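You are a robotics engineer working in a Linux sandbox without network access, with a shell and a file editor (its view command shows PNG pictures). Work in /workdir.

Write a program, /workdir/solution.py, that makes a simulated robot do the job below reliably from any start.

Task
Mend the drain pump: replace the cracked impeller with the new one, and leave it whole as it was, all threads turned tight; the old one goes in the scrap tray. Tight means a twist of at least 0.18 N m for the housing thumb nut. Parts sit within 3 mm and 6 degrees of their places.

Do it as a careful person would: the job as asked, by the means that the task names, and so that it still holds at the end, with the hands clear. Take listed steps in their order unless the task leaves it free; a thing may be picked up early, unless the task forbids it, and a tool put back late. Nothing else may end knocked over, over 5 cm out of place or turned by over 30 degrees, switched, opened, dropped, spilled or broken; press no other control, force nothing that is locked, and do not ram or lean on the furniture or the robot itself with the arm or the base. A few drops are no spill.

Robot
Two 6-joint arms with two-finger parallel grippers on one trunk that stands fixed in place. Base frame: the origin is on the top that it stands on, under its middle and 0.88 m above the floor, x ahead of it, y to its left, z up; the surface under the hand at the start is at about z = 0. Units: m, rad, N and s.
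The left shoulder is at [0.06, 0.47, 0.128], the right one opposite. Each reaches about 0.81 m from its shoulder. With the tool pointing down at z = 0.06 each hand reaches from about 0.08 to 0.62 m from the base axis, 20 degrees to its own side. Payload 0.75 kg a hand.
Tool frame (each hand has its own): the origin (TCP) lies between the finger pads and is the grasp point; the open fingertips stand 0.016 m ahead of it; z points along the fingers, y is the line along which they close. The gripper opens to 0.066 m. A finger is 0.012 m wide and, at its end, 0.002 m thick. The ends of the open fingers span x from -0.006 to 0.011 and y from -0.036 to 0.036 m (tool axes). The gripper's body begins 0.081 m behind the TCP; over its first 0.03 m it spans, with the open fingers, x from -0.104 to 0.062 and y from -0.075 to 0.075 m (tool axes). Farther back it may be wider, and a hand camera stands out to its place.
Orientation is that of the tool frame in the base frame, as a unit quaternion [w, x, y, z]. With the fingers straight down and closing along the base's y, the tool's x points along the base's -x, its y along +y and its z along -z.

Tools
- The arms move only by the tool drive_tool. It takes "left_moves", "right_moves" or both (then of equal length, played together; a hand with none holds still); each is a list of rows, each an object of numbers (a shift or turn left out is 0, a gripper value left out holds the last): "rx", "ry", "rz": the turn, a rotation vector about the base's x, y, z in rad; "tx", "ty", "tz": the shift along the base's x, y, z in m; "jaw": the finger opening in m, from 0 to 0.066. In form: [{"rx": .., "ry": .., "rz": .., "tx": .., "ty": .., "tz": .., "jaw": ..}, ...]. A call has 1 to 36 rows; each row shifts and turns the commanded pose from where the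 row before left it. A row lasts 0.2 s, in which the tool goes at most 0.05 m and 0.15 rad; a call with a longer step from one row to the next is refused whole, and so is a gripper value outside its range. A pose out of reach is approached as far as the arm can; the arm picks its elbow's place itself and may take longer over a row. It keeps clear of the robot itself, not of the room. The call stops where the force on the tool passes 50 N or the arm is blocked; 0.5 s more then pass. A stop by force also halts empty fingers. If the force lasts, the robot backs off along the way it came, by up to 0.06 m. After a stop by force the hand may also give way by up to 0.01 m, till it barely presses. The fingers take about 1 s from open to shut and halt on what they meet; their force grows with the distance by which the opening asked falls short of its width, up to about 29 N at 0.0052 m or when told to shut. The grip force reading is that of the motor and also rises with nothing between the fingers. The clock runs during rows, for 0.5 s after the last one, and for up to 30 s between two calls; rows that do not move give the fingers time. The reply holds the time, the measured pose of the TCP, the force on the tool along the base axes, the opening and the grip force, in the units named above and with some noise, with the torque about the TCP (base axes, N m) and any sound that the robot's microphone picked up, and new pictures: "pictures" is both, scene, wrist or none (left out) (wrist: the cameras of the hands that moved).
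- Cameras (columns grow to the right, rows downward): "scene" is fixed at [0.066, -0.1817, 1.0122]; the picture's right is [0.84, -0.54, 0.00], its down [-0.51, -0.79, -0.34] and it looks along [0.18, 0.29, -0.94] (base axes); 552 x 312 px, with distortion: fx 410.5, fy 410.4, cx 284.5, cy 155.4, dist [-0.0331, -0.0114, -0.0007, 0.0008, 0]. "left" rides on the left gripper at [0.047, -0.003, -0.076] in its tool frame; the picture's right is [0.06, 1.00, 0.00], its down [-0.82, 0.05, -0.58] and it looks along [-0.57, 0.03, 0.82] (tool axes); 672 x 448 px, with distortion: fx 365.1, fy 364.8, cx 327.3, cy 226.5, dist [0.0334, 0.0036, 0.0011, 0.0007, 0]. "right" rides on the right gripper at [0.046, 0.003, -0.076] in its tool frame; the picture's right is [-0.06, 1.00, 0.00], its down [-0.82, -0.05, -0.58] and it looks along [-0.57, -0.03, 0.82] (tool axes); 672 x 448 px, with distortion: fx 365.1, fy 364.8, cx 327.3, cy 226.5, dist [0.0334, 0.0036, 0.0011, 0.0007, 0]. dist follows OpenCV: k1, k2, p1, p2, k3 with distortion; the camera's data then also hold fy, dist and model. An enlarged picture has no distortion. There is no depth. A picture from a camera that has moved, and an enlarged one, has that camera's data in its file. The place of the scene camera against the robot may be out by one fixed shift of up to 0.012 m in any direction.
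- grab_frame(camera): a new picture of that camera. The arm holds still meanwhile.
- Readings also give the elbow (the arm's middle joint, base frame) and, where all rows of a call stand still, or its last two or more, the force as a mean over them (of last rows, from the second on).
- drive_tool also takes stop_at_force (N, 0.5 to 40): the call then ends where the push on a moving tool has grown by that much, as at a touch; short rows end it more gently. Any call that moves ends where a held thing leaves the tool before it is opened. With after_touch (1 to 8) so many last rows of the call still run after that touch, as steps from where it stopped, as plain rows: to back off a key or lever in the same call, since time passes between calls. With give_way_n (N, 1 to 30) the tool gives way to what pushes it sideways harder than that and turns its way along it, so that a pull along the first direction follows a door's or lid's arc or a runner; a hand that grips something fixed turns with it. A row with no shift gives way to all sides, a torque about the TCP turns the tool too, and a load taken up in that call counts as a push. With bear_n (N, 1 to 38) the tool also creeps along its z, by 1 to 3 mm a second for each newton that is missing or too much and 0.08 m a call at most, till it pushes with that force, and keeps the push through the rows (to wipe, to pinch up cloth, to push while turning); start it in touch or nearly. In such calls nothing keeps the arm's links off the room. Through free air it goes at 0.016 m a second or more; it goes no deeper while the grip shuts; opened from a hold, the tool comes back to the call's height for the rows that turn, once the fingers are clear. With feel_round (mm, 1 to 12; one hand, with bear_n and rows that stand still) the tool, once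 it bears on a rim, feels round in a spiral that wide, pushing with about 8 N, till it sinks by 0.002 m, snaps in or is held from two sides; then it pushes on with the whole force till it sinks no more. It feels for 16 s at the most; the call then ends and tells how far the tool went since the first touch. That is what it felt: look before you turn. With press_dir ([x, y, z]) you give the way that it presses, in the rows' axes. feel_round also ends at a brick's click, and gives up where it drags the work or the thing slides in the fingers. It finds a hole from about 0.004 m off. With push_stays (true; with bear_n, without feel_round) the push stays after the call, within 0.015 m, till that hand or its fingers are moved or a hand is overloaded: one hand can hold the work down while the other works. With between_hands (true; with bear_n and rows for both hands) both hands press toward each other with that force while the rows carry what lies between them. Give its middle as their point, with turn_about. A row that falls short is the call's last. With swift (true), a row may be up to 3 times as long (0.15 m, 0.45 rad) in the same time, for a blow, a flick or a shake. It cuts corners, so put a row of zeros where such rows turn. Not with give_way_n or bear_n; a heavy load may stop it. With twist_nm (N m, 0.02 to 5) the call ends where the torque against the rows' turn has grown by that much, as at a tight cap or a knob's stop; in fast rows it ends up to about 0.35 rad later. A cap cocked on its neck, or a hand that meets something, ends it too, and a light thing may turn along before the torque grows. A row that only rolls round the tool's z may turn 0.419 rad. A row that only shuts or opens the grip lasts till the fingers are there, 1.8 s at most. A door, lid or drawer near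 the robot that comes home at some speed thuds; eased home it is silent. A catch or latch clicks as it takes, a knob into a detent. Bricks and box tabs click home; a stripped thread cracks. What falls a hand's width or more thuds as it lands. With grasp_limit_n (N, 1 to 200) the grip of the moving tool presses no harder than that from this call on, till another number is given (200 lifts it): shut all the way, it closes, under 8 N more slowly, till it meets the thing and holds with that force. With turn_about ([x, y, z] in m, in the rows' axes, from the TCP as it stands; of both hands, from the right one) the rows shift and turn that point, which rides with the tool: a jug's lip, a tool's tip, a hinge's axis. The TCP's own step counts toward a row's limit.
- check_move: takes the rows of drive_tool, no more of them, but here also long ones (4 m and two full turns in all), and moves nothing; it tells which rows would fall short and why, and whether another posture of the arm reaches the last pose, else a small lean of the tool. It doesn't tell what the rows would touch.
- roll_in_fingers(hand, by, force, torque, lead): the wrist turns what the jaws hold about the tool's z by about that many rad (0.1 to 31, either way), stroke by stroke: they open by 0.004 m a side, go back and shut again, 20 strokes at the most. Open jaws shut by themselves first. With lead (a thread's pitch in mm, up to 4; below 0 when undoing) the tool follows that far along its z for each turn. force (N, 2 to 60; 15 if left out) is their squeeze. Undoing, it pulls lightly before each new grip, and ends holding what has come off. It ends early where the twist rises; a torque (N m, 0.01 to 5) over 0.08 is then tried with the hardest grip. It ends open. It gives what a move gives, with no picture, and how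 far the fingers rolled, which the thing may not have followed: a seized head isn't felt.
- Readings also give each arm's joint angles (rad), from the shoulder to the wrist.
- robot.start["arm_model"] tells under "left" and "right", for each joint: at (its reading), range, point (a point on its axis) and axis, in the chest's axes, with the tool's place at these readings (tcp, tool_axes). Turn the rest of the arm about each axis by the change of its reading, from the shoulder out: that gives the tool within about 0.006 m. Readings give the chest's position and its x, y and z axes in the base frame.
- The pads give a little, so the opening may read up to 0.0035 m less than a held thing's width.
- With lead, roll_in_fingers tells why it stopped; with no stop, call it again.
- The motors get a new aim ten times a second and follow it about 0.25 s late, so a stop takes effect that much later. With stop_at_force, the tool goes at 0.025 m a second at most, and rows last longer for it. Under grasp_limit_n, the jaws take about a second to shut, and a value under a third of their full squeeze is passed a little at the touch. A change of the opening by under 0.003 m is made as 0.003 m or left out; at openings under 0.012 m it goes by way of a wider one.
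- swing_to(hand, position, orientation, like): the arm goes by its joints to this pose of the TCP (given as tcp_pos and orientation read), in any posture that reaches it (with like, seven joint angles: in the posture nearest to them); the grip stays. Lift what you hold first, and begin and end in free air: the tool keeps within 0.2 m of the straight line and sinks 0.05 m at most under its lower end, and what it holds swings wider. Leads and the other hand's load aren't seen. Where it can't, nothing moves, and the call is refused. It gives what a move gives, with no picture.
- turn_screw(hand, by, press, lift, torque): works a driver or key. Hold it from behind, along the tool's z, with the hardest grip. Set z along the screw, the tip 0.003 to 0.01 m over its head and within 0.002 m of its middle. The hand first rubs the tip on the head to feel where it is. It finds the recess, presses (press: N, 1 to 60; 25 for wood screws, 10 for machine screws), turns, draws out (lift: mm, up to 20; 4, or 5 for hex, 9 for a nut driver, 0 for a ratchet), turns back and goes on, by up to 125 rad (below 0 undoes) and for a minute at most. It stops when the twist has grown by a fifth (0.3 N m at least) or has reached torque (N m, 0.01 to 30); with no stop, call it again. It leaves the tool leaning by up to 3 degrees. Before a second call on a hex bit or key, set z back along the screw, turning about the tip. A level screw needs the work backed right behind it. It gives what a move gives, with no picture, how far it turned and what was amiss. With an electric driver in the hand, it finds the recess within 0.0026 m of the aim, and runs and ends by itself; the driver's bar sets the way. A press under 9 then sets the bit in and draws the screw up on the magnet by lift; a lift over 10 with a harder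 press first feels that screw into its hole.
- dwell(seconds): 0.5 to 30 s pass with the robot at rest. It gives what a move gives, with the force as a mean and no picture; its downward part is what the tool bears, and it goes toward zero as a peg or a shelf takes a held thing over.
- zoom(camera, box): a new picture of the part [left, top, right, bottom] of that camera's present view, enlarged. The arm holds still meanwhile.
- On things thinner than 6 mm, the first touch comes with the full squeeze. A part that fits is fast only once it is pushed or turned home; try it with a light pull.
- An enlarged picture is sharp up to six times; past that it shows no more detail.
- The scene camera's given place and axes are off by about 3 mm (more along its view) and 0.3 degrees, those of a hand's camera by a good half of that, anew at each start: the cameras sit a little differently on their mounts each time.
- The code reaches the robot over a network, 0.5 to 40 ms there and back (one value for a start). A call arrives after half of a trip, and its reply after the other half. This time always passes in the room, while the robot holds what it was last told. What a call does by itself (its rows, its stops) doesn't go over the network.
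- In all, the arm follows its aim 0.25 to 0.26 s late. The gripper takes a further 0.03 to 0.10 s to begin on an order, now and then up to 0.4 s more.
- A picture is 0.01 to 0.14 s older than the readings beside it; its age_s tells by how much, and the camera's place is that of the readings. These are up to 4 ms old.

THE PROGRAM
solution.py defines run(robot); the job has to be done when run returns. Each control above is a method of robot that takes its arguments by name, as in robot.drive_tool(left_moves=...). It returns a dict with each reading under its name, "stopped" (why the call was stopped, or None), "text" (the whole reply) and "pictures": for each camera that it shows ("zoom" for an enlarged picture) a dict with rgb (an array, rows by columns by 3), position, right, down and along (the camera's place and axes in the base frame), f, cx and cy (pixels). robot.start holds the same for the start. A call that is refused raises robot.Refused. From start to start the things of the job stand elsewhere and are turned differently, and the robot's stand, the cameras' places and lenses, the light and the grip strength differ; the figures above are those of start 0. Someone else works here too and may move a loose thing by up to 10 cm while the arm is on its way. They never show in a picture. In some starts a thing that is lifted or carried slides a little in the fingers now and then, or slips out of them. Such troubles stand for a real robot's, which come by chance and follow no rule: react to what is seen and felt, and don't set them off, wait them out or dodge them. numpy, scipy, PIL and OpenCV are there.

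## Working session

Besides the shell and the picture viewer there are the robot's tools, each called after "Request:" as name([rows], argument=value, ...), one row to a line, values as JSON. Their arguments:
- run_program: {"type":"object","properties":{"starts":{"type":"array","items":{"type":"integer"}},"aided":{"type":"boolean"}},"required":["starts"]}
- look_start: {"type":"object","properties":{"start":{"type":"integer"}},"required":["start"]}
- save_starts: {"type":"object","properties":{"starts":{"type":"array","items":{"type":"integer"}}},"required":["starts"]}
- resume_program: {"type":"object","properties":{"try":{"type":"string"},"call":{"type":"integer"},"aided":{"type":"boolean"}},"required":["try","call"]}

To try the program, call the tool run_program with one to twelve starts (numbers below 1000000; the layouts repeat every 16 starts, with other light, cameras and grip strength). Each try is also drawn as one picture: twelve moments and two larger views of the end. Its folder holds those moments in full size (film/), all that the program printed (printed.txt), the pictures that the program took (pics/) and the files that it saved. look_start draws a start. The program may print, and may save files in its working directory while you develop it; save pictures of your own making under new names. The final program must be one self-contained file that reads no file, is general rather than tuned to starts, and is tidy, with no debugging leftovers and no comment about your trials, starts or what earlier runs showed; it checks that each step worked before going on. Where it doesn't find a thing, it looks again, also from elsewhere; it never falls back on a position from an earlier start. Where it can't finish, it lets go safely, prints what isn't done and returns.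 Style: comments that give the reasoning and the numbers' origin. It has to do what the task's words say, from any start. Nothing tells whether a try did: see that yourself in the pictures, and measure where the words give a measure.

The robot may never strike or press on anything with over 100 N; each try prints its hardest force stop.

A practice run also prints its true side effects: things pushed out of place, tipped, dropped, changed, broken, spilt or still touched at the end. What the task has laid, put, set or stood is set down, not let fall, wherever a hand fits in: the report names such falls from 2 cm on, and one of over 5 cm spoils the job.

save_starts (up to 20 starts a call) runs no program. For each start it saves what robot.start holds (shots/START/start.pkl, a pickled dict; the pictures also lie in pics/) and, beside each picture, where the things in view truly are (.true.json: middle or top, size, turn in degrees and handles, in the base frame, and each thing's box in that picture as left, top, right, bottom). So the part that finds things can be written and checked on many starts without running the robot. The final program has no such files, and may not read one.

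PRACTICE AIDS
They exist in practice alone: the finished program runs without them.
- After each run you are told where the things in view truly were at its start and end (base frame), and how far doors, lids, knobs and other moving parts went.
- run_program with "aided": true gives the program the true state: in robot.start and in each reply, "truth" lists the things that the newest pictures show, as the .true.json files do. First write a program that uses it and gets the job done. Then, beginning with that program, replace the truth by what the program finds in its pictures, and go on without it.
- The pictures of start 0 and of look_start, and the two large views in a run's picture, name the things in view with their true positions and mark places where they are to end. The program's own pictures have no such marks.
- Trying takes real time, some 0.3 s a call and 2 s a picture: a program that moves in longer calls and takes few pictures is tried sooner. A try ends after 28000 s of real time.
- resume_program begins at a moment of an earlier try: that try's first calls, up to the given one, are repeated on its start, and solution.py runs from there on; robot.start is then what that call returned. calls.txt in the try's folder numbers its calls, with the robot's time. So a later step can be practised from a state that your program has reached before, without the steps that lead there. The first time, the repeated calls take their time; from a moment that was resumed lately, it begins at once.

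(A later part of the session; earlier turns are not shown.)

```bash
cd /workdir && cat src/f_job.py
```

```text
# ------------------------------------------------------------------------------------------ job

# Points all over the lower side of a hand, in the tool frame: half open fingers; camera, body and wrist.
HAND = np.vstack([
    *(np.linspace(finger[0], finger[3:], 8).reshape(-1, 3) for hull in FINGER_HULLS
      for finger in on_fingers(hull, 0.04)),
    *on_fingers(FINGER_HULLS[1], 0.04),
    *(np.mgrid[x0:x1:20, -y:y + 1:25, z:z + 1].reshape(3, -1).T * MM
      for x0, x1, y, z in ((30, 71, 25, -66), (-100, 61, 75, -81), (-40, 41, 25, -140), (-40, 41, 25, -200)))])
BODY = HAND[HAND[:, 2] < -0.06]
# With its fingertips on the bench, a hand would touch it at a lean of 42 degrees, or of 59 toward its camera.
LEAN_OUT, LEAN_IN = 35 * DEG, -52 * DEG
# A nut is turned up to TIGHT (N m). Slippery pads may not get that far; ENOUGH is the 0.18 asked
# for, with a margin of more than twice the error of its measurement.
TIGHT, ENOUGH = 0.28, 0.235
FIRM, LIGHT = 15 * MM, 22.2 * MM  # openings that squeeze a nut with about 27 N and 12 N
FREE = 4.5 * MM  # a nut that stands higher over its seat is off its thread, which ends at 5.9 mm
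NEAR = 2 * MM  # from here down a nut is turned by feel, as the gap seen can be out by 1 mm
# Where to try a part on its pin: twice as seen, then in rings as wide apart as its play allows.
SEEK = [(radius * MM * np.cos(angle), radius * MM * np.sin(angle))
        for radius, count in ((0, 2), (1.1, 6), (2.2, 10)) for angle in np.arange(count) * 2 * np.pi / count]


class Repair(Bench):
    """The steps of the job. Each checks its result, and raises Setback if it has to be done again."""

    # Choosing how to hold a part

    def crowding(self, thing, points):
        """How far these points come within 20 mm of a thing."""
        model, points = MOTOR if thing is self.pump else thing.model, apply(inv(thing.pose), points)
        return max(0.02 - min(prism.heights(points).max(1).min() for prism in model if prism.solid), 0)

    def effort(self, arm, part, hand):
        """How awkward a pose of the hand is: far out or in, turned far, or close to other things."""
        crowding = max(self.crowding(thing, apply(hand, HAND)) for thing in (self.pump, self.tray, *self.parts)
                       if thing is not part and (thing is self.housing or not thing.fitted))
        outward = heading(hand[:3, 3] - arm.pivots[1])
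        body = apply(hand, BODY)
        low = (body[body[:, 2] < self.board + 0.06, :2] - CELLS[0, 0]) / CELL
        cluttered = ~self.bare[tuple(np.clip(low, 0, np.subtract(self.bare.shape, 1)).astype(int).T)]
        return (10 * max(abs(arm.stretch(hand) - 0.36) - 0.12, 0) + 100 * crowding
                + 0.2 * abs(wrapped(heading(-hand[:, 0]) - outward)) + 0.1 * cluttered.sum())

    def plan(self, part, goals):
        """The best arm to take a part to one of these poses and the hand's pose at either end, or None."""
        def best_hand(arm, lean, places):
            hands = []
            for T in places:
                if self.on_pump(part, T):
                    hand = self.pump_hand(arm, part, T, lean)
                    hands.append((10 * max(arm.stretch(hand) - 0.48, 0), hand))
                else:
                    spread = 180 if part.period < np.pi else 0
                    for yaw in range(-spread, spread + 1, 20):
                        hand = T @ hand_at((0, 0, part.tips), (part.facing or 0) + yaw * DEG, lean)
                        hands.append((self.effort(arm, part, hand), hand))
            return next((entry for entry in sorted(hands, key=lambda entry: entry[0])
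                         if arm.reaches(entry[1]) and arm.reaches(shift(z=0.04) @ entry[1])),
                        (np.inf, None))

        plans = []
        dislike = 30 if part is self.housing else 2  # a leaning hand hardly sees past the housing
        for arm, lean in itertools.product(self.arms, np.array([0, -15, 15, -30, 30]) * DEG):
            (cost, grasp), (more, hand) = (best_hand(arm, lean, p) for p in ([part.pose], goals))
            plans.append((cost + more + dislike * abs(lean), arm, grasp, hand))
        cost, *plan = min(plans, key=lambda entry: entry[0])
        return plan if cost < np.inf else None

    def plan_turn(self, part, spots):
        """Like plan, for a toppled part: the hand takes it leaning one way, and sets it down leaning the other."""
        waist = apply(part.pose, part.waist * UP)
        floor = apply(part.pose, part.corners)[:, 2].min()
        spread = 180 if tilt(part.pose) > 165 * DEG else 20  # upside down, it can be turned any way
        yaws = np.arange(-spread, spread + 1, 20) * DEG
        grasps = []
        for arm, yaw, lean in itertools.product(self.arms, yaws, LEAN_OUT - np.arange(5) * 15 * DEG):
            grasp = hand_at(waist, heading(part.pose[:, 2]) + yaw, lean) @ shift(z=5 * MM)
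            grasp = shift(z=max(floor + 5.5 * MM - apply(grasp, TIPS)[2], 0)) @ grasp  # their corners are lower
            if arm.reaches(grasp):
                cost = self.effort(arm, part, grasp) + 100 * self.crowding(part, apply(grasp, BODY))
                grasps.append((cost - 2 * lean + 6 * abs(yaw) * np.sin(tilt(part.pose)), arm, grasp))
        for _, arm, grasp in sorted(grasps, key=lambda entry: entry[0]):
            hold = inv(grasp) @ part.pose
            hands = [T @ turn(z=yaw * DEG) @ part.grounded(hand_at(0 * UP, 0, LEAN_IN) @ hold) @ inv(hold)
                     for T in spots for yaw in range(0, 360, 20)]
            hands = [hand for hand in hands if arm.reaches(shift(z=-0.02) @ hand)]
            if hands:
                return arm, grasp, min(hands, key=lambda hand: self.effort(arm, part, hand))

    def nearer_arm(self, part):
        """The arm that works better at a part's seat. For a nut, the one on its side is favoured."""
        return min(self.arms, key=lambda arm: arm.stretch(self.pump_hand(arm, part, self.pump.pose @ part.seat))
                   - 0.06 * arm.side * np.sign(part.seat[1, 3]))

    def free_spots(self, part, near):
        """Poses near a point at which a part can be put down, with bare, even bench all round it."""
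        rotation = self.pump.pose[:3, :3]
        corners = 20 + (part.corners @ rotation.T / CELL).round().astype(np.int32)[:, [1, 0]]
        footprint = cv2.fillConvexPoly(np.zeros((41, 41), np.uint8), cv2.convexHull(corners), 1)
        # 0.1 m inside the border, a part is still within sight and reach after it has been moved.
        distance = np.pad(norm(CELLS - near, axis=2)[20:-20, 20:-20], 20, constant_values=np.inf)
        for count, _ in enumerate(self.look_round(near)):
            room = cv2.distanceTransform(np.pad(self.bare, 1).astype(np.uint8), cv2.DIST_L2, 5)[1:-1, 1:-1] * CELL
            for thing in (self.pump, self.tray, *self.parts):
                room = np.minimum(room, norm(CELLS - thing.pose[:2, 3], axis=2) - thing.radius - 0.02)
            spare = cv2.erode(room, footprint)
            good = (spare > 5 * MM) & (distance < 0.15 + 0.02 * count)
            spots = []
            for spot in CELLS[good][np.argsort((0.3 * distance - np.minimum(spare, 0.04))[good])]:
                if len(spots) < 3 and all(norm(spot - other) > 0.05 for other in spots):
                    spots.append(spot)
            if count > 0 and spots:
                return [pose(rotation, (*spot, self.board)) for spot in spots]
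        raise GiveUp(f"there is no room to put the {part.name} aside")

    # Handling

    def track(self, arm, part):
        """Measure where a loose part is now."""
        if not any(self.recognise(arm, part, [part.pose], span) for span in (8 * MM, 40 * MM)):
            part.lost = True
            raise Setback(f"the {part.name} is not where it was")

    def approach(self, arm, part, grasp):
        """Bring the open fingers round a part, steering by sight."""
        lever = grasp[:3, 3] - apply(part.pose, part.tips * UP)

        def aim(back):
            if part.fitted:
                self.sight_pump(arm)
            else:
                self.track(arm, part)
            return pose(grasp[:3, :3], apply(part.pose, part.tips * UP) + lever) @ shift(z=-back)

        self.travel(arm, grasp @ shift(z=-0.04), part.width + 18 * MM)
        arm.steer(lambda: aim(0.025), 3 * MM)
        arm.steer(lambda: aim(0), MM)

    def sight_held(self, arm):
        """Measure how the part sits in the fingers; it may slide in them at any time."""
        part = arm.held
        guesses = [arm.pose @ shift(z=slid * MM) @ arm.hold for slid in (0, 4, 8, 12, -4)]
        if not (self.recognise(arm, part, guesses[:1], 4 * MM) or self.recognise(arm, part, guesses, 15 * MM)):
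            raise Setback(f"the {part.name} is not clearly seen in the fingers")
        arm.hold = inv(arm.pose) @ part.pose

    def pick_up(self, part, plan):
        """Lift a part as planned. Returns the arm, and the hand's pose at the end of the way."""
        if not plan:
            raise GiveUp(f"no hand can carry the {part.name} from where it is")
        arm, grasp, hand = plan
        self.approach(arm, part, grasp)
        arm.grip(part)
        arm.rest = arm.pose
        if not arm.pull(30 * MM if part.model is IMPELLER else 10 * MM):  # an impeller takes up to 20 N
            raise Setback(f"the {part.name} does not come off")
        if part is self.old and part.fitted:  # the motor stands loose, so see that it has stayed
            error = arm.error
            self.sight_pump(arm)
            if arm.off(arm.rest)[2] > -12 * MM:
                arm.error = error
                raise Setback(f"the motor rises with the {part.name}")
        if part.fitted:
            part.fitted, arm.rest = False, hand
        return arm, hand

    def fetch(self, part, goal):
        """Pick up a part for its goal. If it has strayed to the far side, bring it between the arms first."""
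        self.stand_up(part)
        plan = self.plan(part, [goal])
        if not plan and not part.fitted:
            self.put_aside(part, np.array([0.33, 0.0]))
            plan = self.plan(part, [goal])
        return self.pick_up(part, plan)

    def put_aside(self, part, near):
        self.stand_up(part)
        arm, arm.rest = self.pick_up(part, self.plan(part, self.free_spots(part, near)))
        self.set_down(arm)
        self.track(arm, part)

    def stand_up(self, part):
        """Right a toppled part, by up to 87 degrees at a time. It tips over the rest of the way by itself."""
        for _ in range(4):
            if part.toppled:
                beside = self.pump.pose[:2, 3] + (0.1, 0.24 * np.sign(part.pose[1, 3]))
                arm, arm.rest = self.pick_up(part, self.plan_turn(part, self.free_spots(part, beside)))
                self.set_down(arm)
                self.find_again(part)
        if part.toppled:
            raise Setback(f"the {part.name} does not stand up")

    def set_down(self, arm):
        """Set the held part down by touch: it may meet the tray's floor, the board or the table."""
        if norm(arm.off(arm.rest)[:3]) > 20 * MM:
            self.travel(arm, shift(z=20 * MM) @ arm.rest)
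        if not arm.lower(shift(z=-30 * MM) @ arm.rest):
            raise Setback(f"the {arm.held.name} meets no ground")
        arm.release()
        arm.go(arm.pose @ shift(z=-0.05))

    def let_go(self):
        """Empty the hand safely after a step has gone wrong."""
        if self.busy.held:
            self.set_down(self.busy)
        else:
            self.busy.release()

    # Turning the nuts

    def reach_nut(self, nut):
        """Bring the fingers of the nearer hand round a nut on its stud."""
        arm = self.nearer_arm(nut)
        self.approach(arm, nut, self.pump_hand(arm, nut, nut.pose))
        return arm

    def gap(self, arm, nut):
        """Centre the hand on a nut's stud, and measure how high the nut stands over its seat."""
        def aim():  # at this height, the fingertips have hold of the knurl all along the thread
            self.sight_pump(arm)
            return self.pump.pose @ hand_at((0, nut.seat[1, 3], 15.5 * MM), nut.facing) @ shift(x=MM)

        arm.steer(aim, 1.3 * MM)
        self.track(arm, nut)
        seat = self.pump.pose @ nut.seat
        nut.pose = upright(pose(nut.pose[:3, :3], (*seat[:2, 3], nut.pose[2, 3])))
        return nut.pose[2, 3] - seat[2, 3]

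    def spin(self, arm, nut, way):
        """Run a nut up its thread to the end (way 1) or down to near its seat (-1). Returns its gap.

        The fingers can swing 21 degrees each way without touching the housing, so eight strokes
        make about 0.9 turns, or mm. Two such rounds without headway mark the end. Going down, the
        grip is light, so that it slips on a nut that jams.
        """
        gaps = [self.gap(arm, nut)]
        swing = 21 * DEG * way * np.sign(arm.axes[5, 2])
        while len(gaps) < 3 or np.ptp(gaps[-3:]) > 0.6 * MM:
            if way < 0 and gaps[-1] < NEAR or len(gaps) > 16:
                break
            rows, middle = arm.slack(), arm.command[5]
            for _ in range(8):
                rows += arm.roll_to(middle - swing) + [{"jaw": FIRM if way > 0 else LIGHT}]
                rows += arm.roll_to(middle + swing) + [{}, {"jaw": nut.width + 8 * MM}]
            arm.drive(rows + arm.roll_to(middle))
            gaps.append(self.gap(arm, nut))
        return gaps[-1]

    def torque_stroke(self, arm, nut):
        """One firm stroke in steps, up to TIGHT at most. Returns the highest torque that the nut took.

        On its seat a nut takes 0.014 N m more with each degree, so the steps then get short. The
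        torque read is the motor's, so what a step takes with open fingers is subtracted.
        """
        way, middle = -np.sign(arm.axes[5, 2]) * DEG, arm.command[5]
        angle, torques = -18, [0.0, 0.0]
        arm.drive(arm.roll_to(middle - 21 * way) + [{}] + arm.roll_to(middle + angle * way) + [{}])
        idle = abs(arm.mean_twist())
        arm.drive([{"jaw": FIRM}])
        while angle < 21 and np.mean(torques[-2:]) < TIGHT:
            angle = min(angle + (10 if angle > -18 and torques[-1] < 0.09 else 2), 21)
            arm.drive(arm.roll_to(middle + angle * way))
            torques.append(arm.twist - idle)  # read at once: it fades as the pads creep
        arm.drive([{"jaw": nut.width + 8 * MM}] + arm.roll_to(middle))
        return np.convolve(torques, [0.5, 0.5]).max()

    # The steps

    def survey(self, _):
        """See that all is at hand before anything is taken apart."""
        self.find_pump()
        self.find(self.tray, apply(self.pump.pose, (0, -0.2, 0)))
        self.find(self.new, apply(self.pump.pose, (0.05, 0.15, 0)))

    def take_off(self, part):
        """Take a nut or the housing off the pump, and put it aside."""
        if part.fitted and part in self.nuts and self.spin(self.reach_nut(part), part, 1) < FREE:
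            raise Setback(f"the {part.name} does not come loose")
        if all(norm((thing.pose - part.pose)[:2, 3]) > thing.radius + part.radius
               for thing in (self.pump, self.tray, *self.parts) if thing is not part):
            return  # it has fallen where it is in nothing's way
        # The nuts go beside the pump, which leaves the larger room farther out for the housing.
        ahead = 0.15 if part is self.housing else 0.0
        self.put_aside(part, self.pump.pose[:2, 3] + (ahead, 0.26 * self.nearer_arm(part).side))

    def scrap(self, part):
        """Lay a part in the middle of the tray."""
        tray = self.tray
        self.find(tray, tray.pose[:3, 3])
        place = upright(tray.pose) @ shift(z=4 * MM)
        arm, hand = self.fetch(part, place)
        self.travel(arm, hand @ shift(x=0.03, z=-0.1))  # from here, the tray's whole rim is in view
        if not self.recognise(arm, tray, [tray.pose], 0.02):
            self.find(tray, tray.pose[:3, 3])
        arm.rest = shift(*(tray.pose - place)[:2, 3]) @ hand
        self.set_down(arm)
        if not self.in_tray(arm, part):
            part.lost = True
            raise Setback(f"the {part.name} is not in the tray")

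    def in_tray(self, arm, part):
        return self.recognise(arm, part, [upright(self.tray.pose) @ shift(z=4 * MM)], 25 * MM)

    def keep_scrapped(self, part):
        """Make sure at the end that a scrapped part is still in the tray."""
        if not self.in_tray(self.find(self.tray, self.tray.pose[:3, 3]), part):
            self.find_again(part)
            self.scrap(part)

    def put_on(self, part):
        """Lower a part over its pin, or pins, until it is home or, if a nut, at its thread."""
        part.fitted = False  # even if it has fallen on its pin, it is fitted anew
        seat, is_nut = self.pump.pose @ part.seat, part in self.nuts
        pin = (SHAFT_TOP if part is self.new else STUD_TOP) - part.seat[2, 3]
        arm, hand = self.fetch(part, seat)
        if part is self.housing:
            arm.error = arm.error_at_pump
        self.sight_held(arm)
        yaw = heading((inv(seat) @ hand @ arm.hold)[:, 0])
        seat = seat @ turn(z=yaw - wrapped(yaw, part.period))

        def over(height, x=0.0, y=0.0):
            return shift(x, y, height) @ seat @ inv(arm.hold)

        def aim(*place):
            self.sight_pump(arm)
            return over(*place)

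        def height():
            self.sight_held(arm)
            return -arm.off(aim(0))[2]

        self.travel(arm, over(pin + 25 * MM))
        arm.steer(lambda: aim(pin + 15 * MM), 3 * MM)
        self.sight_held(arm)
        arm.sounds = ""
        for x, y in SEEK:
            arm.steer(lambda: aim(pin + 4 * MM, x, y), (0.8 if is_nut else 0.4) * MM)
            arm.lower(over(pin - 6 * MM, x, y), WRIST_AND_LIFT)
            gap = height()
            if gap < pin - (1.4 if is_nut else 3.5) * MM:  # a nut sinks by 3.3 mm only
                break
            arm.go(over(pin + 5 * MM), touching=True)
        else:
            raise Setback(f"the {part.name} does not go on")
        if not is_nut:
            arm.lower(over(-4 * MM))
            if part is self.new and height() < 4.5 * MM:  # its last 2 mm take up to 28 N
                for depth in np.arange(8, 44, 4) * MM:
                    if "snap" not in arm.sounds and arm.push < 38:
                        arm.go(over(-depth), touching=True)
            arm.drive(arm.slack())
            gap = height()
            if gap > (1.3 if part is self.new and "snap" not in arm.sounds else 4.5) * MM:
                raise Setback(f"the {part.name} stands {gap / MM:.1f} mm over its seat")
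        arm.release()
        part.fitted, part.pose = True, shift(z=gap) @ seat
        arm.go(arm.pose @ shift(z=-0.03))

    def fasten(self, nut):
        """Put a nut on its stud, run it down and turn it tight."""
        if not nut.fitted:
            self.put_on(nut)
        arm = self.reach_nut(nut)
        gap = self.spin(arm, nut, -1)
        if gap > FREE:  # it has not caught the thread, and has to be set on anew
            self.take_off(nut)
        if gap > NEAR:
            raise Setback(f"the {nut.name} does not run down its thread")
        torques = [0.0]
        while min(torques[-2:]) < ENOUGH:  # the second stroke confirms the first, with a new grip
            if len(torques) > 40:  # four turns
                raise Setback(f"the {nut.name} does not get tight")
            if len(torques) % 7 == 0:
                self.gap(arm, nut)
            torques.append(self.torque_stroke(arm, nut))
        print(f"The {nut.name} is down to {self.gap(arm, nut) / MM:.1f} mm and took {torques[-1]:.2f} N m.")

    def attempt(self, step, part):
        """Do a step. After a setback, empty the hand, find what has gone astray, and start it over."""
        trouble = None
        for _ in range(10):
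            try:
                if trouble:
                    self.let_go()
                for thing in (self.pump, part):
                    if thing.lost:
                        self.find_again(thing)
                return step(part)
            except Setback as setback:
                trouble = str(setback)
                print(f"Setback: {trouble}.")
        raise GiveUp(trouble)

    def steps(self):
        """The job, as a list of what to do to which part, and how to say so."""
        return [(self.survey, self.pump, "look over"),
                *((self.take_off, part, "take off") for part in (*self.nuts, self.housing)),
                (self.scrap, self.old, "scrap"),
                *((self.put_on, part, "put on") for part in (self.new, self.housing)),
                *((self.fasten, nut, "fasten") for nut in self.nuts),
                (self.keep_scrapped, self.old, "check the tray for")]


def run(robot):
    job = Repair(robot)
    to_do = job.steps()
    try:
        while to_do:
            job.attempt(*to_do[0][:2])
            to_do.pop(0)
        print("The pump is mended.")
    except (GiveUp, robot.Refused) as why:
        print(f"Given up: {why}. Not done:", "; ".join(f"{verb} the {part.name}" for _, part, verb in to_do))
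    for _ in range(3):
        try:
            job.let_go()
            return job.withdraw(job.busy)
        except (Setback, robot.Refused) as why:
            print(f"The hand is not yet clear: {why}.")
```

```bash
cd /workdir && cat build.py go.py ed.py lg.sh && cat dev/t_slip.py && ls runs | tail -30
```

```text
import sys,glob
s='\n'.join(open(f).read() for f in sorted(glob.glob('/workdir/src/*.py'))).rstrip()+'\n'
open('/workdir/dev/core.py','w').write(s)
if len(sys.argv)>1: s+=open('/workdir/dev/shim.py').read()+open(sys.argv[1]).read()
open('/workdir/solution.py','w').write(s)
compile(s,'solution.py','exec'); print(len(s.splitlines()),'lines')
# usage: go.py run_dir step [new_step [patch]] -> builds solution.py to resume at that checkpoint
import sys,re,subprocess
s=open('/workdir/dev/t_all.py').read()
if len(sys.argv)>1:
    run,step=sys.argv[1:3]
    n=re.findall(r'\[(\d+) \d+\] ## CHECKPOINT %s '%step,open(f'/workdir/runs/{run}/log.txt').read())[0]
    s=s.replace('STATE=None; FROM=0',f'STATE="/workdir/runs/{run}/state_{n}.pkl"; FROM={sys.argv[3] if len(sys.argv)>3 else step}'); print('call',n)
    if len(sys.argv)>4: s=s.replace('#PATCH',sys.argv[4])
open('/tmp/t_run.py','w').write(s); subprocess.run(['python3','/workdir/build.py','/tmp/t_run.py'])
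def sub(f,a,b,n=1):
    p='/workdir/'+(f if '/' in f else 'src/'+f); s=open(p).read()
    assert s.count(a)>=1 and (n==0 or s.count(a)==n),(f,s.count(a),a[:80])
    open(p,'w').write(s.replace(a,b))
def block(f,start,end,new):
    p='/workdir/'+(f if '/' in f else 'src/'+f); s=open(p).read()
    assert s.count(start)==1,(f,s.count(start),start)
    i=s.index(start); j=s.index(end,i+1) if end else len(s)
    open(p,'w').write(s[:i]+new+s[j:])
#!/bin/bash
# lg.sh run from to [pattern]
awk -F'[][ ]' -v a=$2 -v b=$3 '$2>=a && $2<=b' /workdir/runs/$1/log.txt | grep -E "${4:-.}" | sed -e "s/ | dq.*//" -e "s/ [0-9.]*s$//" -e "s/  */ /g" -e "s/housing thumb //g" | cut -c1-${5:-170}
STATE=None; FROM=0
_Repair = Repair
_steps = Repair.steps
Repair.steps = lambda s: _steps(s)[FROM:]
def _before(s, step, part):
    checkpoint(s, f'{[(a, b) for a, b, _ in _steps(s)].index((step, part))} {step.__name__} {part.name}')
_wrap(Repair, 'attempt', before=_before)
_wrap(Repair, 'find', after=lambda s, r, pre, part, *a, **k: log('## found', part.name, showT(part.pose), truth(part.name[-7:])))
_run = run
def run(robot):
    global Repair
    job = begin(robot, _Repair, STATE)
    #PATCH
    Repair = lambda r: job
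    try: _run(robot)
    except Exception: print(traceback.format_exc())

_rng = np.random.default_rng(); _drops = []
_go = Arm.go
def _go_drop(s, target, joints=None, pace=0.03, jaw=None, touching=False):
    way = between(s.pose, target)
    if s.held and not touching and norm(way[:3]) > 0.03 and norm(way[3:]) < 2.2 and tilt(s.pose @ DOWN) < 0.3 and tilt(target @ DOWN) < 0.3 and len(_drops) < 4 and _rng.random() < 0.13:
        mid = moved(s.pose, way * _rng.uniform(0.3, 1))
        high = mid[2, 3] > _S['job'].board + 0.18 or mid[2, 3] > _S['job'].board + 0.10 and norm((mid - _S['job'].pump.pose)[:2, 3]) > 0.18
        if high: mid = moved(mid, np.r_[0, 0, 0, _rng.normal(0, 0.17, 2).clip(-.3, .3), 0])
        _drops.append(s.held.name); log('## DROP', s.held.name, showT(mid @ s.hold))
        q = s.posture(s.as_read(s.drawn_in(mid)))
        rows = s.rows_to(q + s.leads(q).mean(0))
        rows[max(len(rows) - 2, 0)]['jaw'] = s.opening + 0.007
        s.drive(rows + [{}, {}, {'jaw': 0.0}, {}])
        log('## DROP did not take')
    return _go(s, target, joints, pace, jaw, touching)
Arm.go = _go_drop
def _before_find(s, part):
    checkpoint(s, 'lost ' + part.name)
_wrap(Repair, 'find_again', before=_before_find)
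_wrap(Arm, 'look', after=lambda s, v, at=None, *a, **k: at is None and any(p.lost for p in _S['job'].parts) and log('## wide', v.n, truth(*[p.name[-7:] for p in _S['job'].parts if p.lost])))
039_start70
039_start71
039_start72
039_start73
039_start74
039_start75
040_start1600
040_start160004
040_start2401
040_start320005
040_start35202
040_start48003
040_start640006
040_start76
040_start77
040_start78
040_start79
040_start800007
041_start80
041_start81
041_start82
041_start83
041_start84
041_start85
041_start86
041_start87
041_start89
041_start91
041_start94
041_start95
```

```bash
cd /workdir && python3 build.py && cat dev/shim.py && ./lg.sh 041_start80 440 620 "##|Setback|recogn" 200 | head -70
```

```text
1484 lines

# ======== DEV SHIM ========
import re, pickle, time, builtins, traceback, functools
np.set_printoptions(suppress=True, linewidth=220, precision=4)
_S = dict(n=0, t=0, truth={}, calls=0, robot=None, seen={})
def log(*a):
    with open('log.txt', 'a') as f: builtins.print(f"[{_S['calls']} {_S['t']:.0f}]", *a, file=f)
def print(*a):
    log('PRINT', *a); builtins.print(*a)
def show(x): return f'{(x[:3]*1000).round(1)} {np.degrees(x[3:]).round(1)}'
def showT(T): return f'{(T[:3,3]*1000).round(1)} yaw {heading(T[:3,0])/DEG:.1f} tilt {tilt(T)/DEG:.1f}'
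class _Robot:
    def __init__(s, r): s.r = r; s.start = r.start; s.Refused = r.Refused; s.note(r.start)
    def note(s, r):
        _S['t'] = r.get('time', _S['t'])
        h = ' '.join(l for l in r['text'].splitlines() if l.startswith('heard'))
        if h: log('##', h)
        for l in r['text'].splitlines():
            if not re.match(r'(time|left_|right_|chest|heard|truth|taken|\w+ joints allow|[\d.]+ times)', l) and _S['seen'].setdefault(re.sub(r'[-\d.]+', '#', l)[:60], []).append(0) is None and len(_S['seen'][re.sub(r'[-\d.]+', '#', l)[:60]]) < 6: log('## TEXT', l[:300])
        if r.get('stopped'): log('## STOPPED', r['stopped'])
        if r.get('truth'):
            _S['truth'] = [t for t in r['truth'] if any(k in t['name'] for k in ('impeller', 'nut', 'p housing', 'motor', 'scrap tray'))]
    def __getattr__(s, k):
        f = getattr(s.r, k)
        def g(**kw):
            r = f(**kw); _S['calls'] += 1; s.note(r); return r
        return g
_vi = View.__init__
def _view_init(s, p):
    _vi(s, p); s.pic = p; s.truth = _S['truth']; _S['n'] += 1; s.n = _S['n']
View.__init__ = _view_init
def save_view(v, **extra):
    pic = dict(v.pic); pic['rgb'] = cv2.imencode('.png', np.ascontiguousarray(pic['rgb']))[1]
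    pickle.dump(dict(pic=pic, T=v.T, mask=np.packbits(v.mask), truth=v.truth, **extra), open(f'v{v.n:03d}.pkl', 'wb'))
def overlay(v, model, T):
    im = np.clip((v.image / 16) ** 2 - 4, 0, 255).astype(np.uint8)[..., ::-1].copy()
    im[v.mask == 0] = im[v.mask == 0] * 0.7 + np.array([40, 0, 0])
    if T is not None:
        px, ac = v.across(*outline(model, T, v.T[:3, 3])); ok = v.usable(px)
        if ok.sum():
            off, st = v.nearest_edges(px[ok], ac[ok], 2)
            for p, o, g in zip(px[ok], off, st):
                cv2.circle(im, tuple((p * 16).astype(int).tolist()), 14, (0, 255, 0) if abs(o) < 1 and g > 0 else (0, 0, 255), -1, cv2.LINE_AA, 4)
    return im
_fit = fit
def fit(view, model, guesses, level=ANY_POSE):
    t = time.process_time(); sc, T = _fit(view, model, guesses, level)
    name = {id(NUT): 'nut', id(HOUSING): 'housing', id(IMPELLER): 'imp', id(TRAY): 'tray'}.get(id(model), 'pump')
    log(f'  fit v{view.n:03d} {name} {sc:.2f}', showT(T), {3: 'flat', 4: 'level', 6: ''}[(level == 0).sum()], f'{time.process_time()-t:.1f}s')
    save_view(view, name=name, fitT=T, guesses=guesses, score=sc, fitted=[p.fitted for p in _S['job'].parts])
    cv2.imwrite(f'v{view.n:03d}.jpg', overlay(view, model, T))
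    return sc, T
def _wrap(cls, name, after=None, before=None):
    f = getattr(cls, name, None)
    if f is None: return
    @functools.wraps(f)
    def g(s, *a, **k):
        pre = before(s, *a, **k) if before else None
        r = f(s, *a, **k)
        if after: after(s, r, pre, *a, **k)
        return r
    setattr(cls, name, g)
_wrap(Arm, 'go', before=lambda s, target, *a, **k: (s.off(target), s.q),
      after=lambda s, r, pre, target, joints=None, *a, **k: log('   go', s.name[0], joints or '', show(pre[0]), '->', show(s.off(target)), 'F', s.push, 'w', s.opening, '| dq', ((s.q-pre[1])*1e3).round(1), 'c-q', ((s.command-s.q)*1e3).round(1), 'leads', *(s.leads(s.q)*1e3).round(1), 'q', s.q.round(3), 'touch'*k.get('touching',0)))
_wrap(Arm, 'is_at', after=lambda s, *a: log('   err', s.name[0], show(s.error)))
_wrap(Arm, 'look', after=lambda s, v, *a, **k: save_view(v))
def truth(*keys): return [(t['name'], t['centre'], t['yaw'], t['tilt']) for t in _S['truth'] if any(k in t['name'] for k in keys)]
def checkpoint(job, tag):
    for a in job.arms: a.robot = None
    pickle.dump((job.__dict__, _S['calls'], _S['n']), open(f'state_{_S["calls"]}.pkl', 'wb')) if False else None
    st = dict(calls=_S['calls'], n=_S['n'], busy=job.busy.name,
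              job={k: v for k, v in job.__dict__.items() if isinstance(v, (float, int, np.ndarray))},
              parts={p.name: {k: v for k, v in p.__dict__.items() if k in ('pose', 'fitted', 'lost')} for p in job.parts + [job.pump, job.tray]},
              arms={a.name: {k: (v.name if k == 'held' and v else v) for k, v in a.__dict__.items() if k not in ('robot', 'lens')} for a in job.arms},
              lens={a.name: a.lens.pic for a in job.arms})
    pickle.dump(st, open(f'state_{_S["calls"]}.pkl', 'wb'))
    for a in job.arms: a.robot = _S['robot']
    log('## CHECKPOINT', tag)
def begin(robot, cls, state=None):
    _S['robot'] = robot = _Robot(robot)
    if state is None:
        _S['job'] = job = cls(robot); return job
    st = pickle.load(open(state, 'rb'))
    def init(s, robot, name):
        s.__dict__.update(st['arms'][name]); s.robot = robot; s.lens = View(st['lens'][name])
    Arm.__init__ = init
    _S['job'] = job = cls(robot); job.__dict__.update(st['job']); job.busy = getattr(job, st['busy'])
    for p in job.parts + [job.pump, job.tray]:
        p.__dict__.update(st['parts'][p.name])
        for a in job.arms:
            if isinstance(a.held, str) and a.held == p.name: a.held = p
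    _S.update(calls=st['calls'], n=st['n'])
    return job
_wrap(Repair, 'gap', after=lambda s, r, pre, arm, part: log('## gap', part.name, round(r/MM, 2), truth(part.name[-7:])))
for _n in ('plan', 'plan_turn'): _wrap(Repair, _n, after=lambda s, r, pre, part, *a: r and log('## plan', part.name, r[0].name, *[f'{(T[:3,3]*1000).round()} yaw {heading(-T[:,0])/DEG:.0f} lean {180-tilt(T)/DEG:.0f} |' for T in r[1:3]]))
_wrap(Repair, 'sight_held', after=lambda s, r, pre, arm: log('## hold', arm.held.name, showT(DOWN@arm.hold)))
_wrap(Arm, 'lower', after=lambda s, r, pre, target, *a, **k: log('## lower', r, show(s.off(target)), s.push))
_wrap(Repair, 'torque_stroke', before=lambda s, *a: _S.update(tw=[]), after=lambda s, r, pre, arm, part: log('## torque', round(r, 2), _S.pop('tw')))
_wrap(Arm, 'read', after=lambda s, *a: _S['tw'].append((s.twist, round(float((s.command[5] - s.q[5]) / DEG), 1))) if 'tw' in _S else None)
_wrap(Arm, 'grip', after=lambda s, r, pre, part: log('## grip', part.name, s.opening))
[445 790] ## DROP cracked impeller [ 242.7 -133.9 170.7] yaw -29.3 tilt 19.4
[446 792] ## heard: thud
[446 792] PRINT Setback: the cracked impeller slipped out.
[448 795] ## CHECKPOINT lost cracked impeller
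[451 799] ## wide 119 [('new impeller', [0.435, 0.214, 0.02], -155.0, 30), ('cracked impeller', [0.296, -0.068, 0.028], 67.0, 138)]
[452 799] ## wide 120 [('new impeller', [0.435, 0.214, 0.02], -155.0, 30), ('cracked impeller', [0.296, -0.068, 0.028], 67.0, 138)]
[453 799] ## wide 121 [('new impeller', [0.435, 0.214, 0.02], -155.0, 30), ('cracked impeller', [0.296, -0.068, 0.028], 67.0, 138)]
[454 799] ## wide 122 [('new impeller', [0.435, 0.214, 0.02], -155.0, 30), ('cracked impeller', [0.296, -0.068, 0.028], 67.0, 138)]
[455 799] ## wide 123 [('new impeller', [0.435, 0.214, 0.02], -155.0, 30), ('cracked impeller', [0.296, -0.068, 0.028], 67.0, 138)]
[456 799] ## wide 124 [('new impeller', [0.435, 0.214, 0.02], -155.0, 30), ('cracked impeller', [0.296, -0.068, 0.028], 67.0, 138)]
[459 819] ## wide 125 [('new impeller', [0.435, 0.214, 0.02], -155.0, 30), ('cracked impeller', [0.296, -0.068, 0.028], 67.0, 138)]
[459 819] ## found cracked impeller [284.4 -68. 35.4] yaw 29.2 tilt 138.6 [('new impeller', [0.435, 0.214, 0.02], -155.0, 30), ('cracked impeller', [0.296, -0.068, 0.028], 67.0, 138)]
[467 828] ## found scrap tray [ 257.9 -100.4 13.1] yaw 0.8 tilt 1.1 [('scrap tray', [0.265, -0.103, 0.024], -90.0, 0)]
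[473 835] ## plan cracked impeller right [294. -62. 40.] yaw 30 lean 35 | [ 374. -246. 41.] yaw 60 lean 52 |
[507 866] PRINT Setback: the hand does not get to its place.
[520 880] ## found scrap tray [ 255. -102.4 12.9] yaw 0.7 tilt 1.1 [('scrap tray', [0.262, -0.105, 0.024], -90.0, 0)]
[528 890] ## plan cracked impeller right [292. -67. 45.] yaw 30 lean 20 | [ 373. -252. 42.] yaw 60 lean 52 |
[577 932] PRINT Setback: the hand does not get to its place.
[590 947] ## found scrap tray [ 257.7 -112. 13.2] yaw -0.0 tilt 1.0 [('scrap tray', [0.265, -0.115, 0.024], -90.0, 0)]
[596 954] ## plan cracked impeller right [291. -74. 45.] yaw 29 lean 20 | [ 373. -247. 42.] yaw 60 lean 52 |
```

```bash
cd /workdir && for s in 86 87 91; do echo == $s; grep -nE "## DROP|Setback|CHECKPOINT|## found" runs/041_start$s/log.txt | cut -c1-200; done; cat dev/off.py
```

```text
== 86
1:[0 0] ## CHECKPOINT 0 survey pump
8:[9 19] ## found pump [261.1  37.2  84.8] yaw 2.7 tilt 3.7 [('pump housing', [0.253, 0.039, 0.118], -87.0, 0), ('drain pump motor', [0.273, 0.04, 0.057], -87.0, 0)]
24:[28 50] ## found scrap tray [ 291.1 -117.7    8. ] yaw 3.4 tilt 1.7 [('scrap tray', [0.296, -0.119, 0.018], -87.0, 0)]
31:[37 63] ## found new impeller [419.9 195.3   4.9] yaw 47.3 tilt 0.5 [('new impeller', [0.425, 0.195, 0.017], -103.0, 0), ('cracked impeller', [0.273, 0.04, 0.106], -87.0, 0)]
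32:[37 63] ## CHECKPOINT 1 take_off left thumb nut
159:[188 364] ## CHECKPOINT 2 take_off right thumb nut
294:[350 676] ## CHECKPOINT 3 take_off housing
339:[406 742] ## CHECKPOINT 4 scrap cracked impeller
347:[421 762] ## found scrap tray [ 290.7 -119.1    6.5] yaw 3.0 tilt 1.5 [('scrap tray', [0.296, -0.119, 0.018], -87.0, 0)]
396:[480 828] ## CHECKPOINT 5 put_on new impeller
419:[512 865] ## DROP new impeller [434.2 190.8 142.5] yaw 49.8 tilt 19.9
420:[513 868] PRINT Setback: the new impeller slipped out.
421:[515 870] ## CHECKPOINT lost new impeller
430:[525 881] ## found new impeller [430.1 193.5   5. ] yaw -9.7 tilt 0.4 [('new impeller', [0.434, 0.193, 0.017], -99.0, 0), ('cracked impeller', [0.3, -0.118, 0.021], -118.0, 0)]
495:[595 949] ## CHECKPOINT 6 put_on housing
571:[677 1030] ## CHECKPOINT 7 fasten left thumb nut
707:[991 1408] ## CHECKPOINT 8 fasten right thumb nut
730:[1020 1446] PRINT Setback: the right thumb nut slipped out.
731:[1022 1448] ## CHECKPOINT lost right thumb nut
742:[1033 1461] ## found right thumb nut [ 339.5 -300.1   11.7] yaw 4.4 tilt 178.8 [('housing thumb nut', [0.27, 0.087, 0.101], -115.0, 0), ('housing thumb nut', [0.345, -0.299, 0.0], -88.0, 180)]
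788:[1093 1534] ## CHECKPOINT lost right thumb nut
801:[1105 1550] ## found right thumb nut [ 450.  -153.4   22.3] yaw -155.9 tilt 90.8 [('housing thumb nut', [0.27, 0.087, 0.101], -115.0, 0), ('housing thumb nut', [0.457, -0.147, 0.018], -12.0, 90)]
824:[1143 1587] PRINT Setback: the hand does not get to its place.
860:[1197 1657] ## CHECKPOINT lost right thumb nut
871:[1208 1672] ## found right thumb nut [ 369.7 -281.9   -2. ] yaw -3.4 tilt 1.2 [('housing thumb nut', [0.27, 0.087, 0.101], -115.0, 0), ('housing thumb nut', [0.375, -0.281, 0.0], -10.0, 0)]
1013:[1511 2042] ## CHECKPOINT 9 keep_scrapped cracked impeller
1020:[1522 2057] ## found scrap tray [ 291.8 -118.2    6.8] yaw 3.3 tilt 1.5 [('scrap tray', [0.296, -0.119, 0.018], -87.0, 0)]
== 87
1:[0 0] ## CHECKPOINT 0 survey pump
8:[9 19] ## found pump [276.7  13.9  93.8] yaw 0.4 tilt 2.7 [('pump housing', [0.258, 0.001, 0.125], -89.0, 0), ('drain pump motor', [0.278, 0.002, 0.064], -89.0, 0)]
24:[29 50] ## found scrap tray [ 300.5 -146.3   14.3] yaw 2.3 tilt 1.6 [('scrap tray', [0.297, -0.158, 0.024], -89.0, 0)]
31:[38 63] ## found new impeller [462.7 138.9  12.3] yaw 42.7 tilt 0.1 [('new impeller', [0.462, 0.13, 0.023], 72.0, 0)]
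32:[38 63] ## CHECKPOINT 1 take_off left thumb nut
130:[154 330] ## DROP left thumb nut [310.3 310.1  52.7] yaw 39.9 tilt 0.2
132:[155 333] PRINT Setback: the left thumb nut slipped out.
133:[157 335] ## CHECKPOINT lost left thumb nut
144:[170 350] ## found left thumb nut [355.9 342.   13.7] yaw -14.1 tilt 179.7 [('housing thumb nut', [0.314, 0.305, 0.19], -70.0, 0), ('housing thumb nut', [0.279, -0.045, 0.108], -89.0, 0)]
145:[170 350] ## CHECKPOINT 2 take_off right thumb nut
278:[330 662] ## CHECKPOINT 3 take_off housing
327:[391 735] ## CHECKPOINT 4 scrap cracked impeller
335:[405 755] ## found scrap tray [ 299.4 -147.6   13.1] yaw 2.0 tilt 1.5 [('scrap tray', [0.297, -0.158, 0.024], -89.0, 0)]
378:[456 814] ## CHECKPOINT 5 put_on new impeller
402:[490 854] ## DROP new impeller [350.3  54.3 170. ] yaw 17.3 tilt 18.8
404:[491 856] PRINT Setback: the new impeller slipped out.
405:[493 858] ## CHECKPOINT lost new impeller
414:[504 871] ## found new impeller [402.7  91.   12.3] yaw 28.4 tilt 0.3 [('new impeller', [0.462, 0.13, 0.023], 72.0, 0)]
431:[523 894] ## DROP new impeller [403.7  88.9  76.8] yaw 28.6 tilt 0.6
432:[524 896] PRINT Setback: the new impeller slipped out.
433:[526 898] ## CHECKPOINT lost new impeller
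443:[537 913] ## found new impeller [396.3  88.1  12.1] yaw 27.5 tilt 0.3 [('new impeller', [0.462, 0.13, 0.023], 72.0, 0)]
449:[543 921] PRINT Setback: the new impeller is not where it was.
450:[545 923] ## CHECKPOINT lost new impeller
460:[556 938] ## found new impeller [391.9  16.5  12.3] yaw 27.1 tilt 0.4 [('new impeller', [0.462, 0.13, 0.023], 72.0, 0)]
743:[837 1193] ## CHECKPOINT 6 put_on housing
816:[921 1278] ## CHECKPOINT 7 fasten left thumb nut
867:[989 1359] ## CHECKPOINT lost left thumb nut
878:[1000 1372] ## found left thumb nut [307.1 239.7  12.5] yaw 91.2 tilt 90.2 [('housing thumb nut', [0.313, 0.23, 0.012], -94.0, 90), ('housing thumb nut', [0.325, -0.309, 0.007], 168.0, 0)]
915:[1050 1409] PRINT Setback: the hand does not get to its place.
961:[1122 1491] ## CHECKPOINT lost left thumb nut
972:[1134 1507] ## found left thumb nut [385.7 258.    0.6] yaw 3.3 tilt 0.2 [('housing thumb nut', [0.386, 0.251, 0.007], 135.0, 0), ('housing thumb nut', [0.325, -0.309, 0.007], 168.0, 0)]
1141:[1484 1923] ## CHECKPOINT 8 fasten right thumb nut
1165:[1517 1968] ## DROP right thumb nut [282.8 -34.7 154.5] yaw 2.0 tilt 0.1
1166:[1518 1970] PRINT Setback: the right thumb nut slipped out.
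1167:[1520 1972] ## CHECKPOINT lost right thumb nut
1260:[1779 2290] ## CHECKPOINT 9 keep_scrapped cracked impeller
1267:[1791 2306] ## found scrap tray [ 301.2 -143.7   12.9] yaw 2.5 tilt 1.6 [('scrap tray', [0.297, -0.158, 0.024], -89.0, 0)]
== 91
1:[0 0] ## CHECKPOINT 0 survey pump
8:[10 23] ## found pump [250.4  46.4  84.3] yaw 4.6 tilt 1.6 [('pump housing', [0.236, 0.051, 0.116], -85.0, 0), ('drain pump motor', [0.257, 0.053, 0.055], -85.0, 0)]
24:[30 54] ## found scrap tray [243.5 -95.2   2.9] yaw -92.0 tilt 0.8 [('scrap tray', [0.248, -0.093, 0.016], -2.0, 0)]
31:[39 68] ## found new impeller [317.9 196.5   1.9] yaw -35.2 tilt 0.3 [('new impeller', [0.323, 0.2, 0.015], 55.0, 0), ('cracked impeller', [0.257, 0.053, 0.104], -85.0, 0)]
32:[39 68] ## CHECKPOINT 1 take_off left thumb nut
166:[197 372] ## CHECKPOINT 2 take_off right thumb nut
292:[346 673] ## CHECKPOINT 3 take_off housing
344:[411 748] ## CHECKPOINT 4 scrap cracked impeller
352:[425 766] ## found scrap tray [243.1 -96.5   2.4] yaw 87.9 tilt 2.2 [('scrap tray', [0.248, -0.093, 0.016], -2.0, 0)]
375:[448 795] ## DROP cracked impeller [ 219.8 -143.7  124.8] yaw -22.2 tilt 7.2
377:[449 797] PRINT Setback: the cracked impeller slipped out.
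378:[451 799] ## CHECKPOINT lost cracked impeller
387:[461 812] ## found cracked impeller [ 251.6 -356.1  -11.7] yaw 10.2 tilt 0.0 [('new impeller', [0.323, 0.2, 0.015], 55.0, 0), ('cracked impeller', [0.255, -0.355, 0.003], -17.0, 0)]
392:[468 821] ## found scrap tray [246.  -94.9   3.1] yaw 85.0 tilt 2.5 [('scrap tray', [0.248, -0.093, 0.016], -2.0, 0)]
426:[515 878] ## CHECKPOINT 5 put_on new impeller
450:[547 913] ## DROP new impeller [320.  200.3  55.8] yaw -34.8 tilt 0.6
451:[548 915] PRINT Setback: the new impeller slipped out.
452:[550 917] ## CHECKPOINT lost new impeller
462:[562 930] ## found new impeller [321.8 199.8   1.5] yaw 24.9 tilt 0.4 [('new impeller', [0.325, 0.203, 0.015], 55.0, 0), ('cracked impeller', [0.249, -0.093, 0.019], 18.0, 0)]
479:[581 950] ## DROP new impeller [320.3 203.8  42. ] yaw 25.8 tilt 0.4
480:[582 953] PRINT Setback: the new impeller slipped out.
481:[584 954] ## CHECKPOINT lost new impeller
491:[595 968] ## found new impeller [319.8 201.7   1.3] yaw 26.0 tilt 0.4 [('new impeller', [0.323, 0.205, 0.015], 56.0, 0), ('cracked impeller', [0.249, -0.093, 0.019], 18.0, 0)]
510:[619 995] ## DROP new impeller [285.6 130.1 160.2] yaw 16.4 tilt 6.1
512:[620 998] PRINT Setback: the new impeller slipped out.
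513:[622 999] ## CHECKPOINT lost new impeller
521:[631 1011] ## found new impeller [305.2 175.4   1. ] yaw 23.4 tilt 0.3 [('new impeller', [0.309, 0.178, 0.015], 53.0, 0), ('cracked impeller', [0.249, -0.093, 0.019], 18.0, 0)]
607:[722 1096] ## CHECKPOINT 6 put_on housing
673:[794 1168] ## CHECKPOINT 7 fasten left thumb nut
818:[1105 1535] ## CHECKPOINT 8 fasten right thumb nut
827:[1118 1553] PRINT Setback: the right thumb nut is not where it was.
828:[1120 1555] ## CHECKPOINT lost right thumb nut
839:[1131 1568] ## found right thumb nut [ 315.5 -362.2  -10.8] yaw -6.2 tilt 0.4 [('housing thumb nut', [0.247, 0.096, 0.099], -91.0, 0), ('housing thumb nut', [0.32, -0.361, -0.002], -171.0, 0)]
1006:[1473 1967] PRINT Setback: a stop (stopped in row 1 (right hand): the held thing left the tool; the commanded pose is now the measured one).
1038:[1515 2002] ## CHECKPOINT 9 keep_scrapped cracked impeller
1045:[1526 2016] ## found scrap tray [244.6 -94.8   2.7] yaw 85.5 tilt 0.8 [('scrap tray', [0.248, -0.093, 0.016], -2.0, 0)]
import sys; sys.path.insert(0,'/workdir/dev')
exec(open('/workdir/dev/core.py').read())
import pickle,glob,time,re
_src=open('/workdir/dev/shim.py').read()
exec(_src[_src.index('def overlay'):_src.index('_fit = fit')]); exec(_src[_src.index('def show('):_src.index('class _Robot')])
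np.set_printoptions(suppress=True,linewidth=200,precision=3)
def lv(run,n=None):
    f=run if n is None else glob.glob(f'/workdir/runs/{run}/v{n:03d}.pkl')[0]
    d=pickle.load(open(f,'rb')); p=dict(d['pic']); p['rgb']=cv2.imdecode(p['rgb'],-1)
    v=View(p); v.T=d['T']; v.mask=np.unpackbits(d['mask'])[:v.mask.size].reshape(v.mask.shape); v.d=d; v.rgb=p['rgb']; v.file=f
    return v
def views(pat,name,lo=0):
    for f in sorted(glob.glob(f'/workdir/runs/{pat}/v*.pkl')):
        d=pickle.load(open(f,'rb'))
        if d.get('name')==name and d['score']>lo: yield lv(f)
def tune(vs,make,x0,steps,rounds=2):
    x=list(x0); Ts=[v.d['fitT'] for v in vs]
    def ev(x):
        m=make(*x); r=[refine(v,m(v) if callable(m) else m,T,(4,3,2,2),ANY_POSE,T) for v,T in zip(vs,Ts)]; return np.mean([a for a,_ in r]),[T for _,T in r]
    best,Ts=ev(x); print('start',best)
    for _ in range(rounds):
        for i,s in enumerate(steps):
            for d in (s,-s):
                while s:
                    y=list(x); y[i]=round(y[i]+d,3); sc,T=ev(y)
                    if sc<=best+1e-4: break
                    x,best,Ts=y,sc,T
        print(x,best)
    return x,Ts
```

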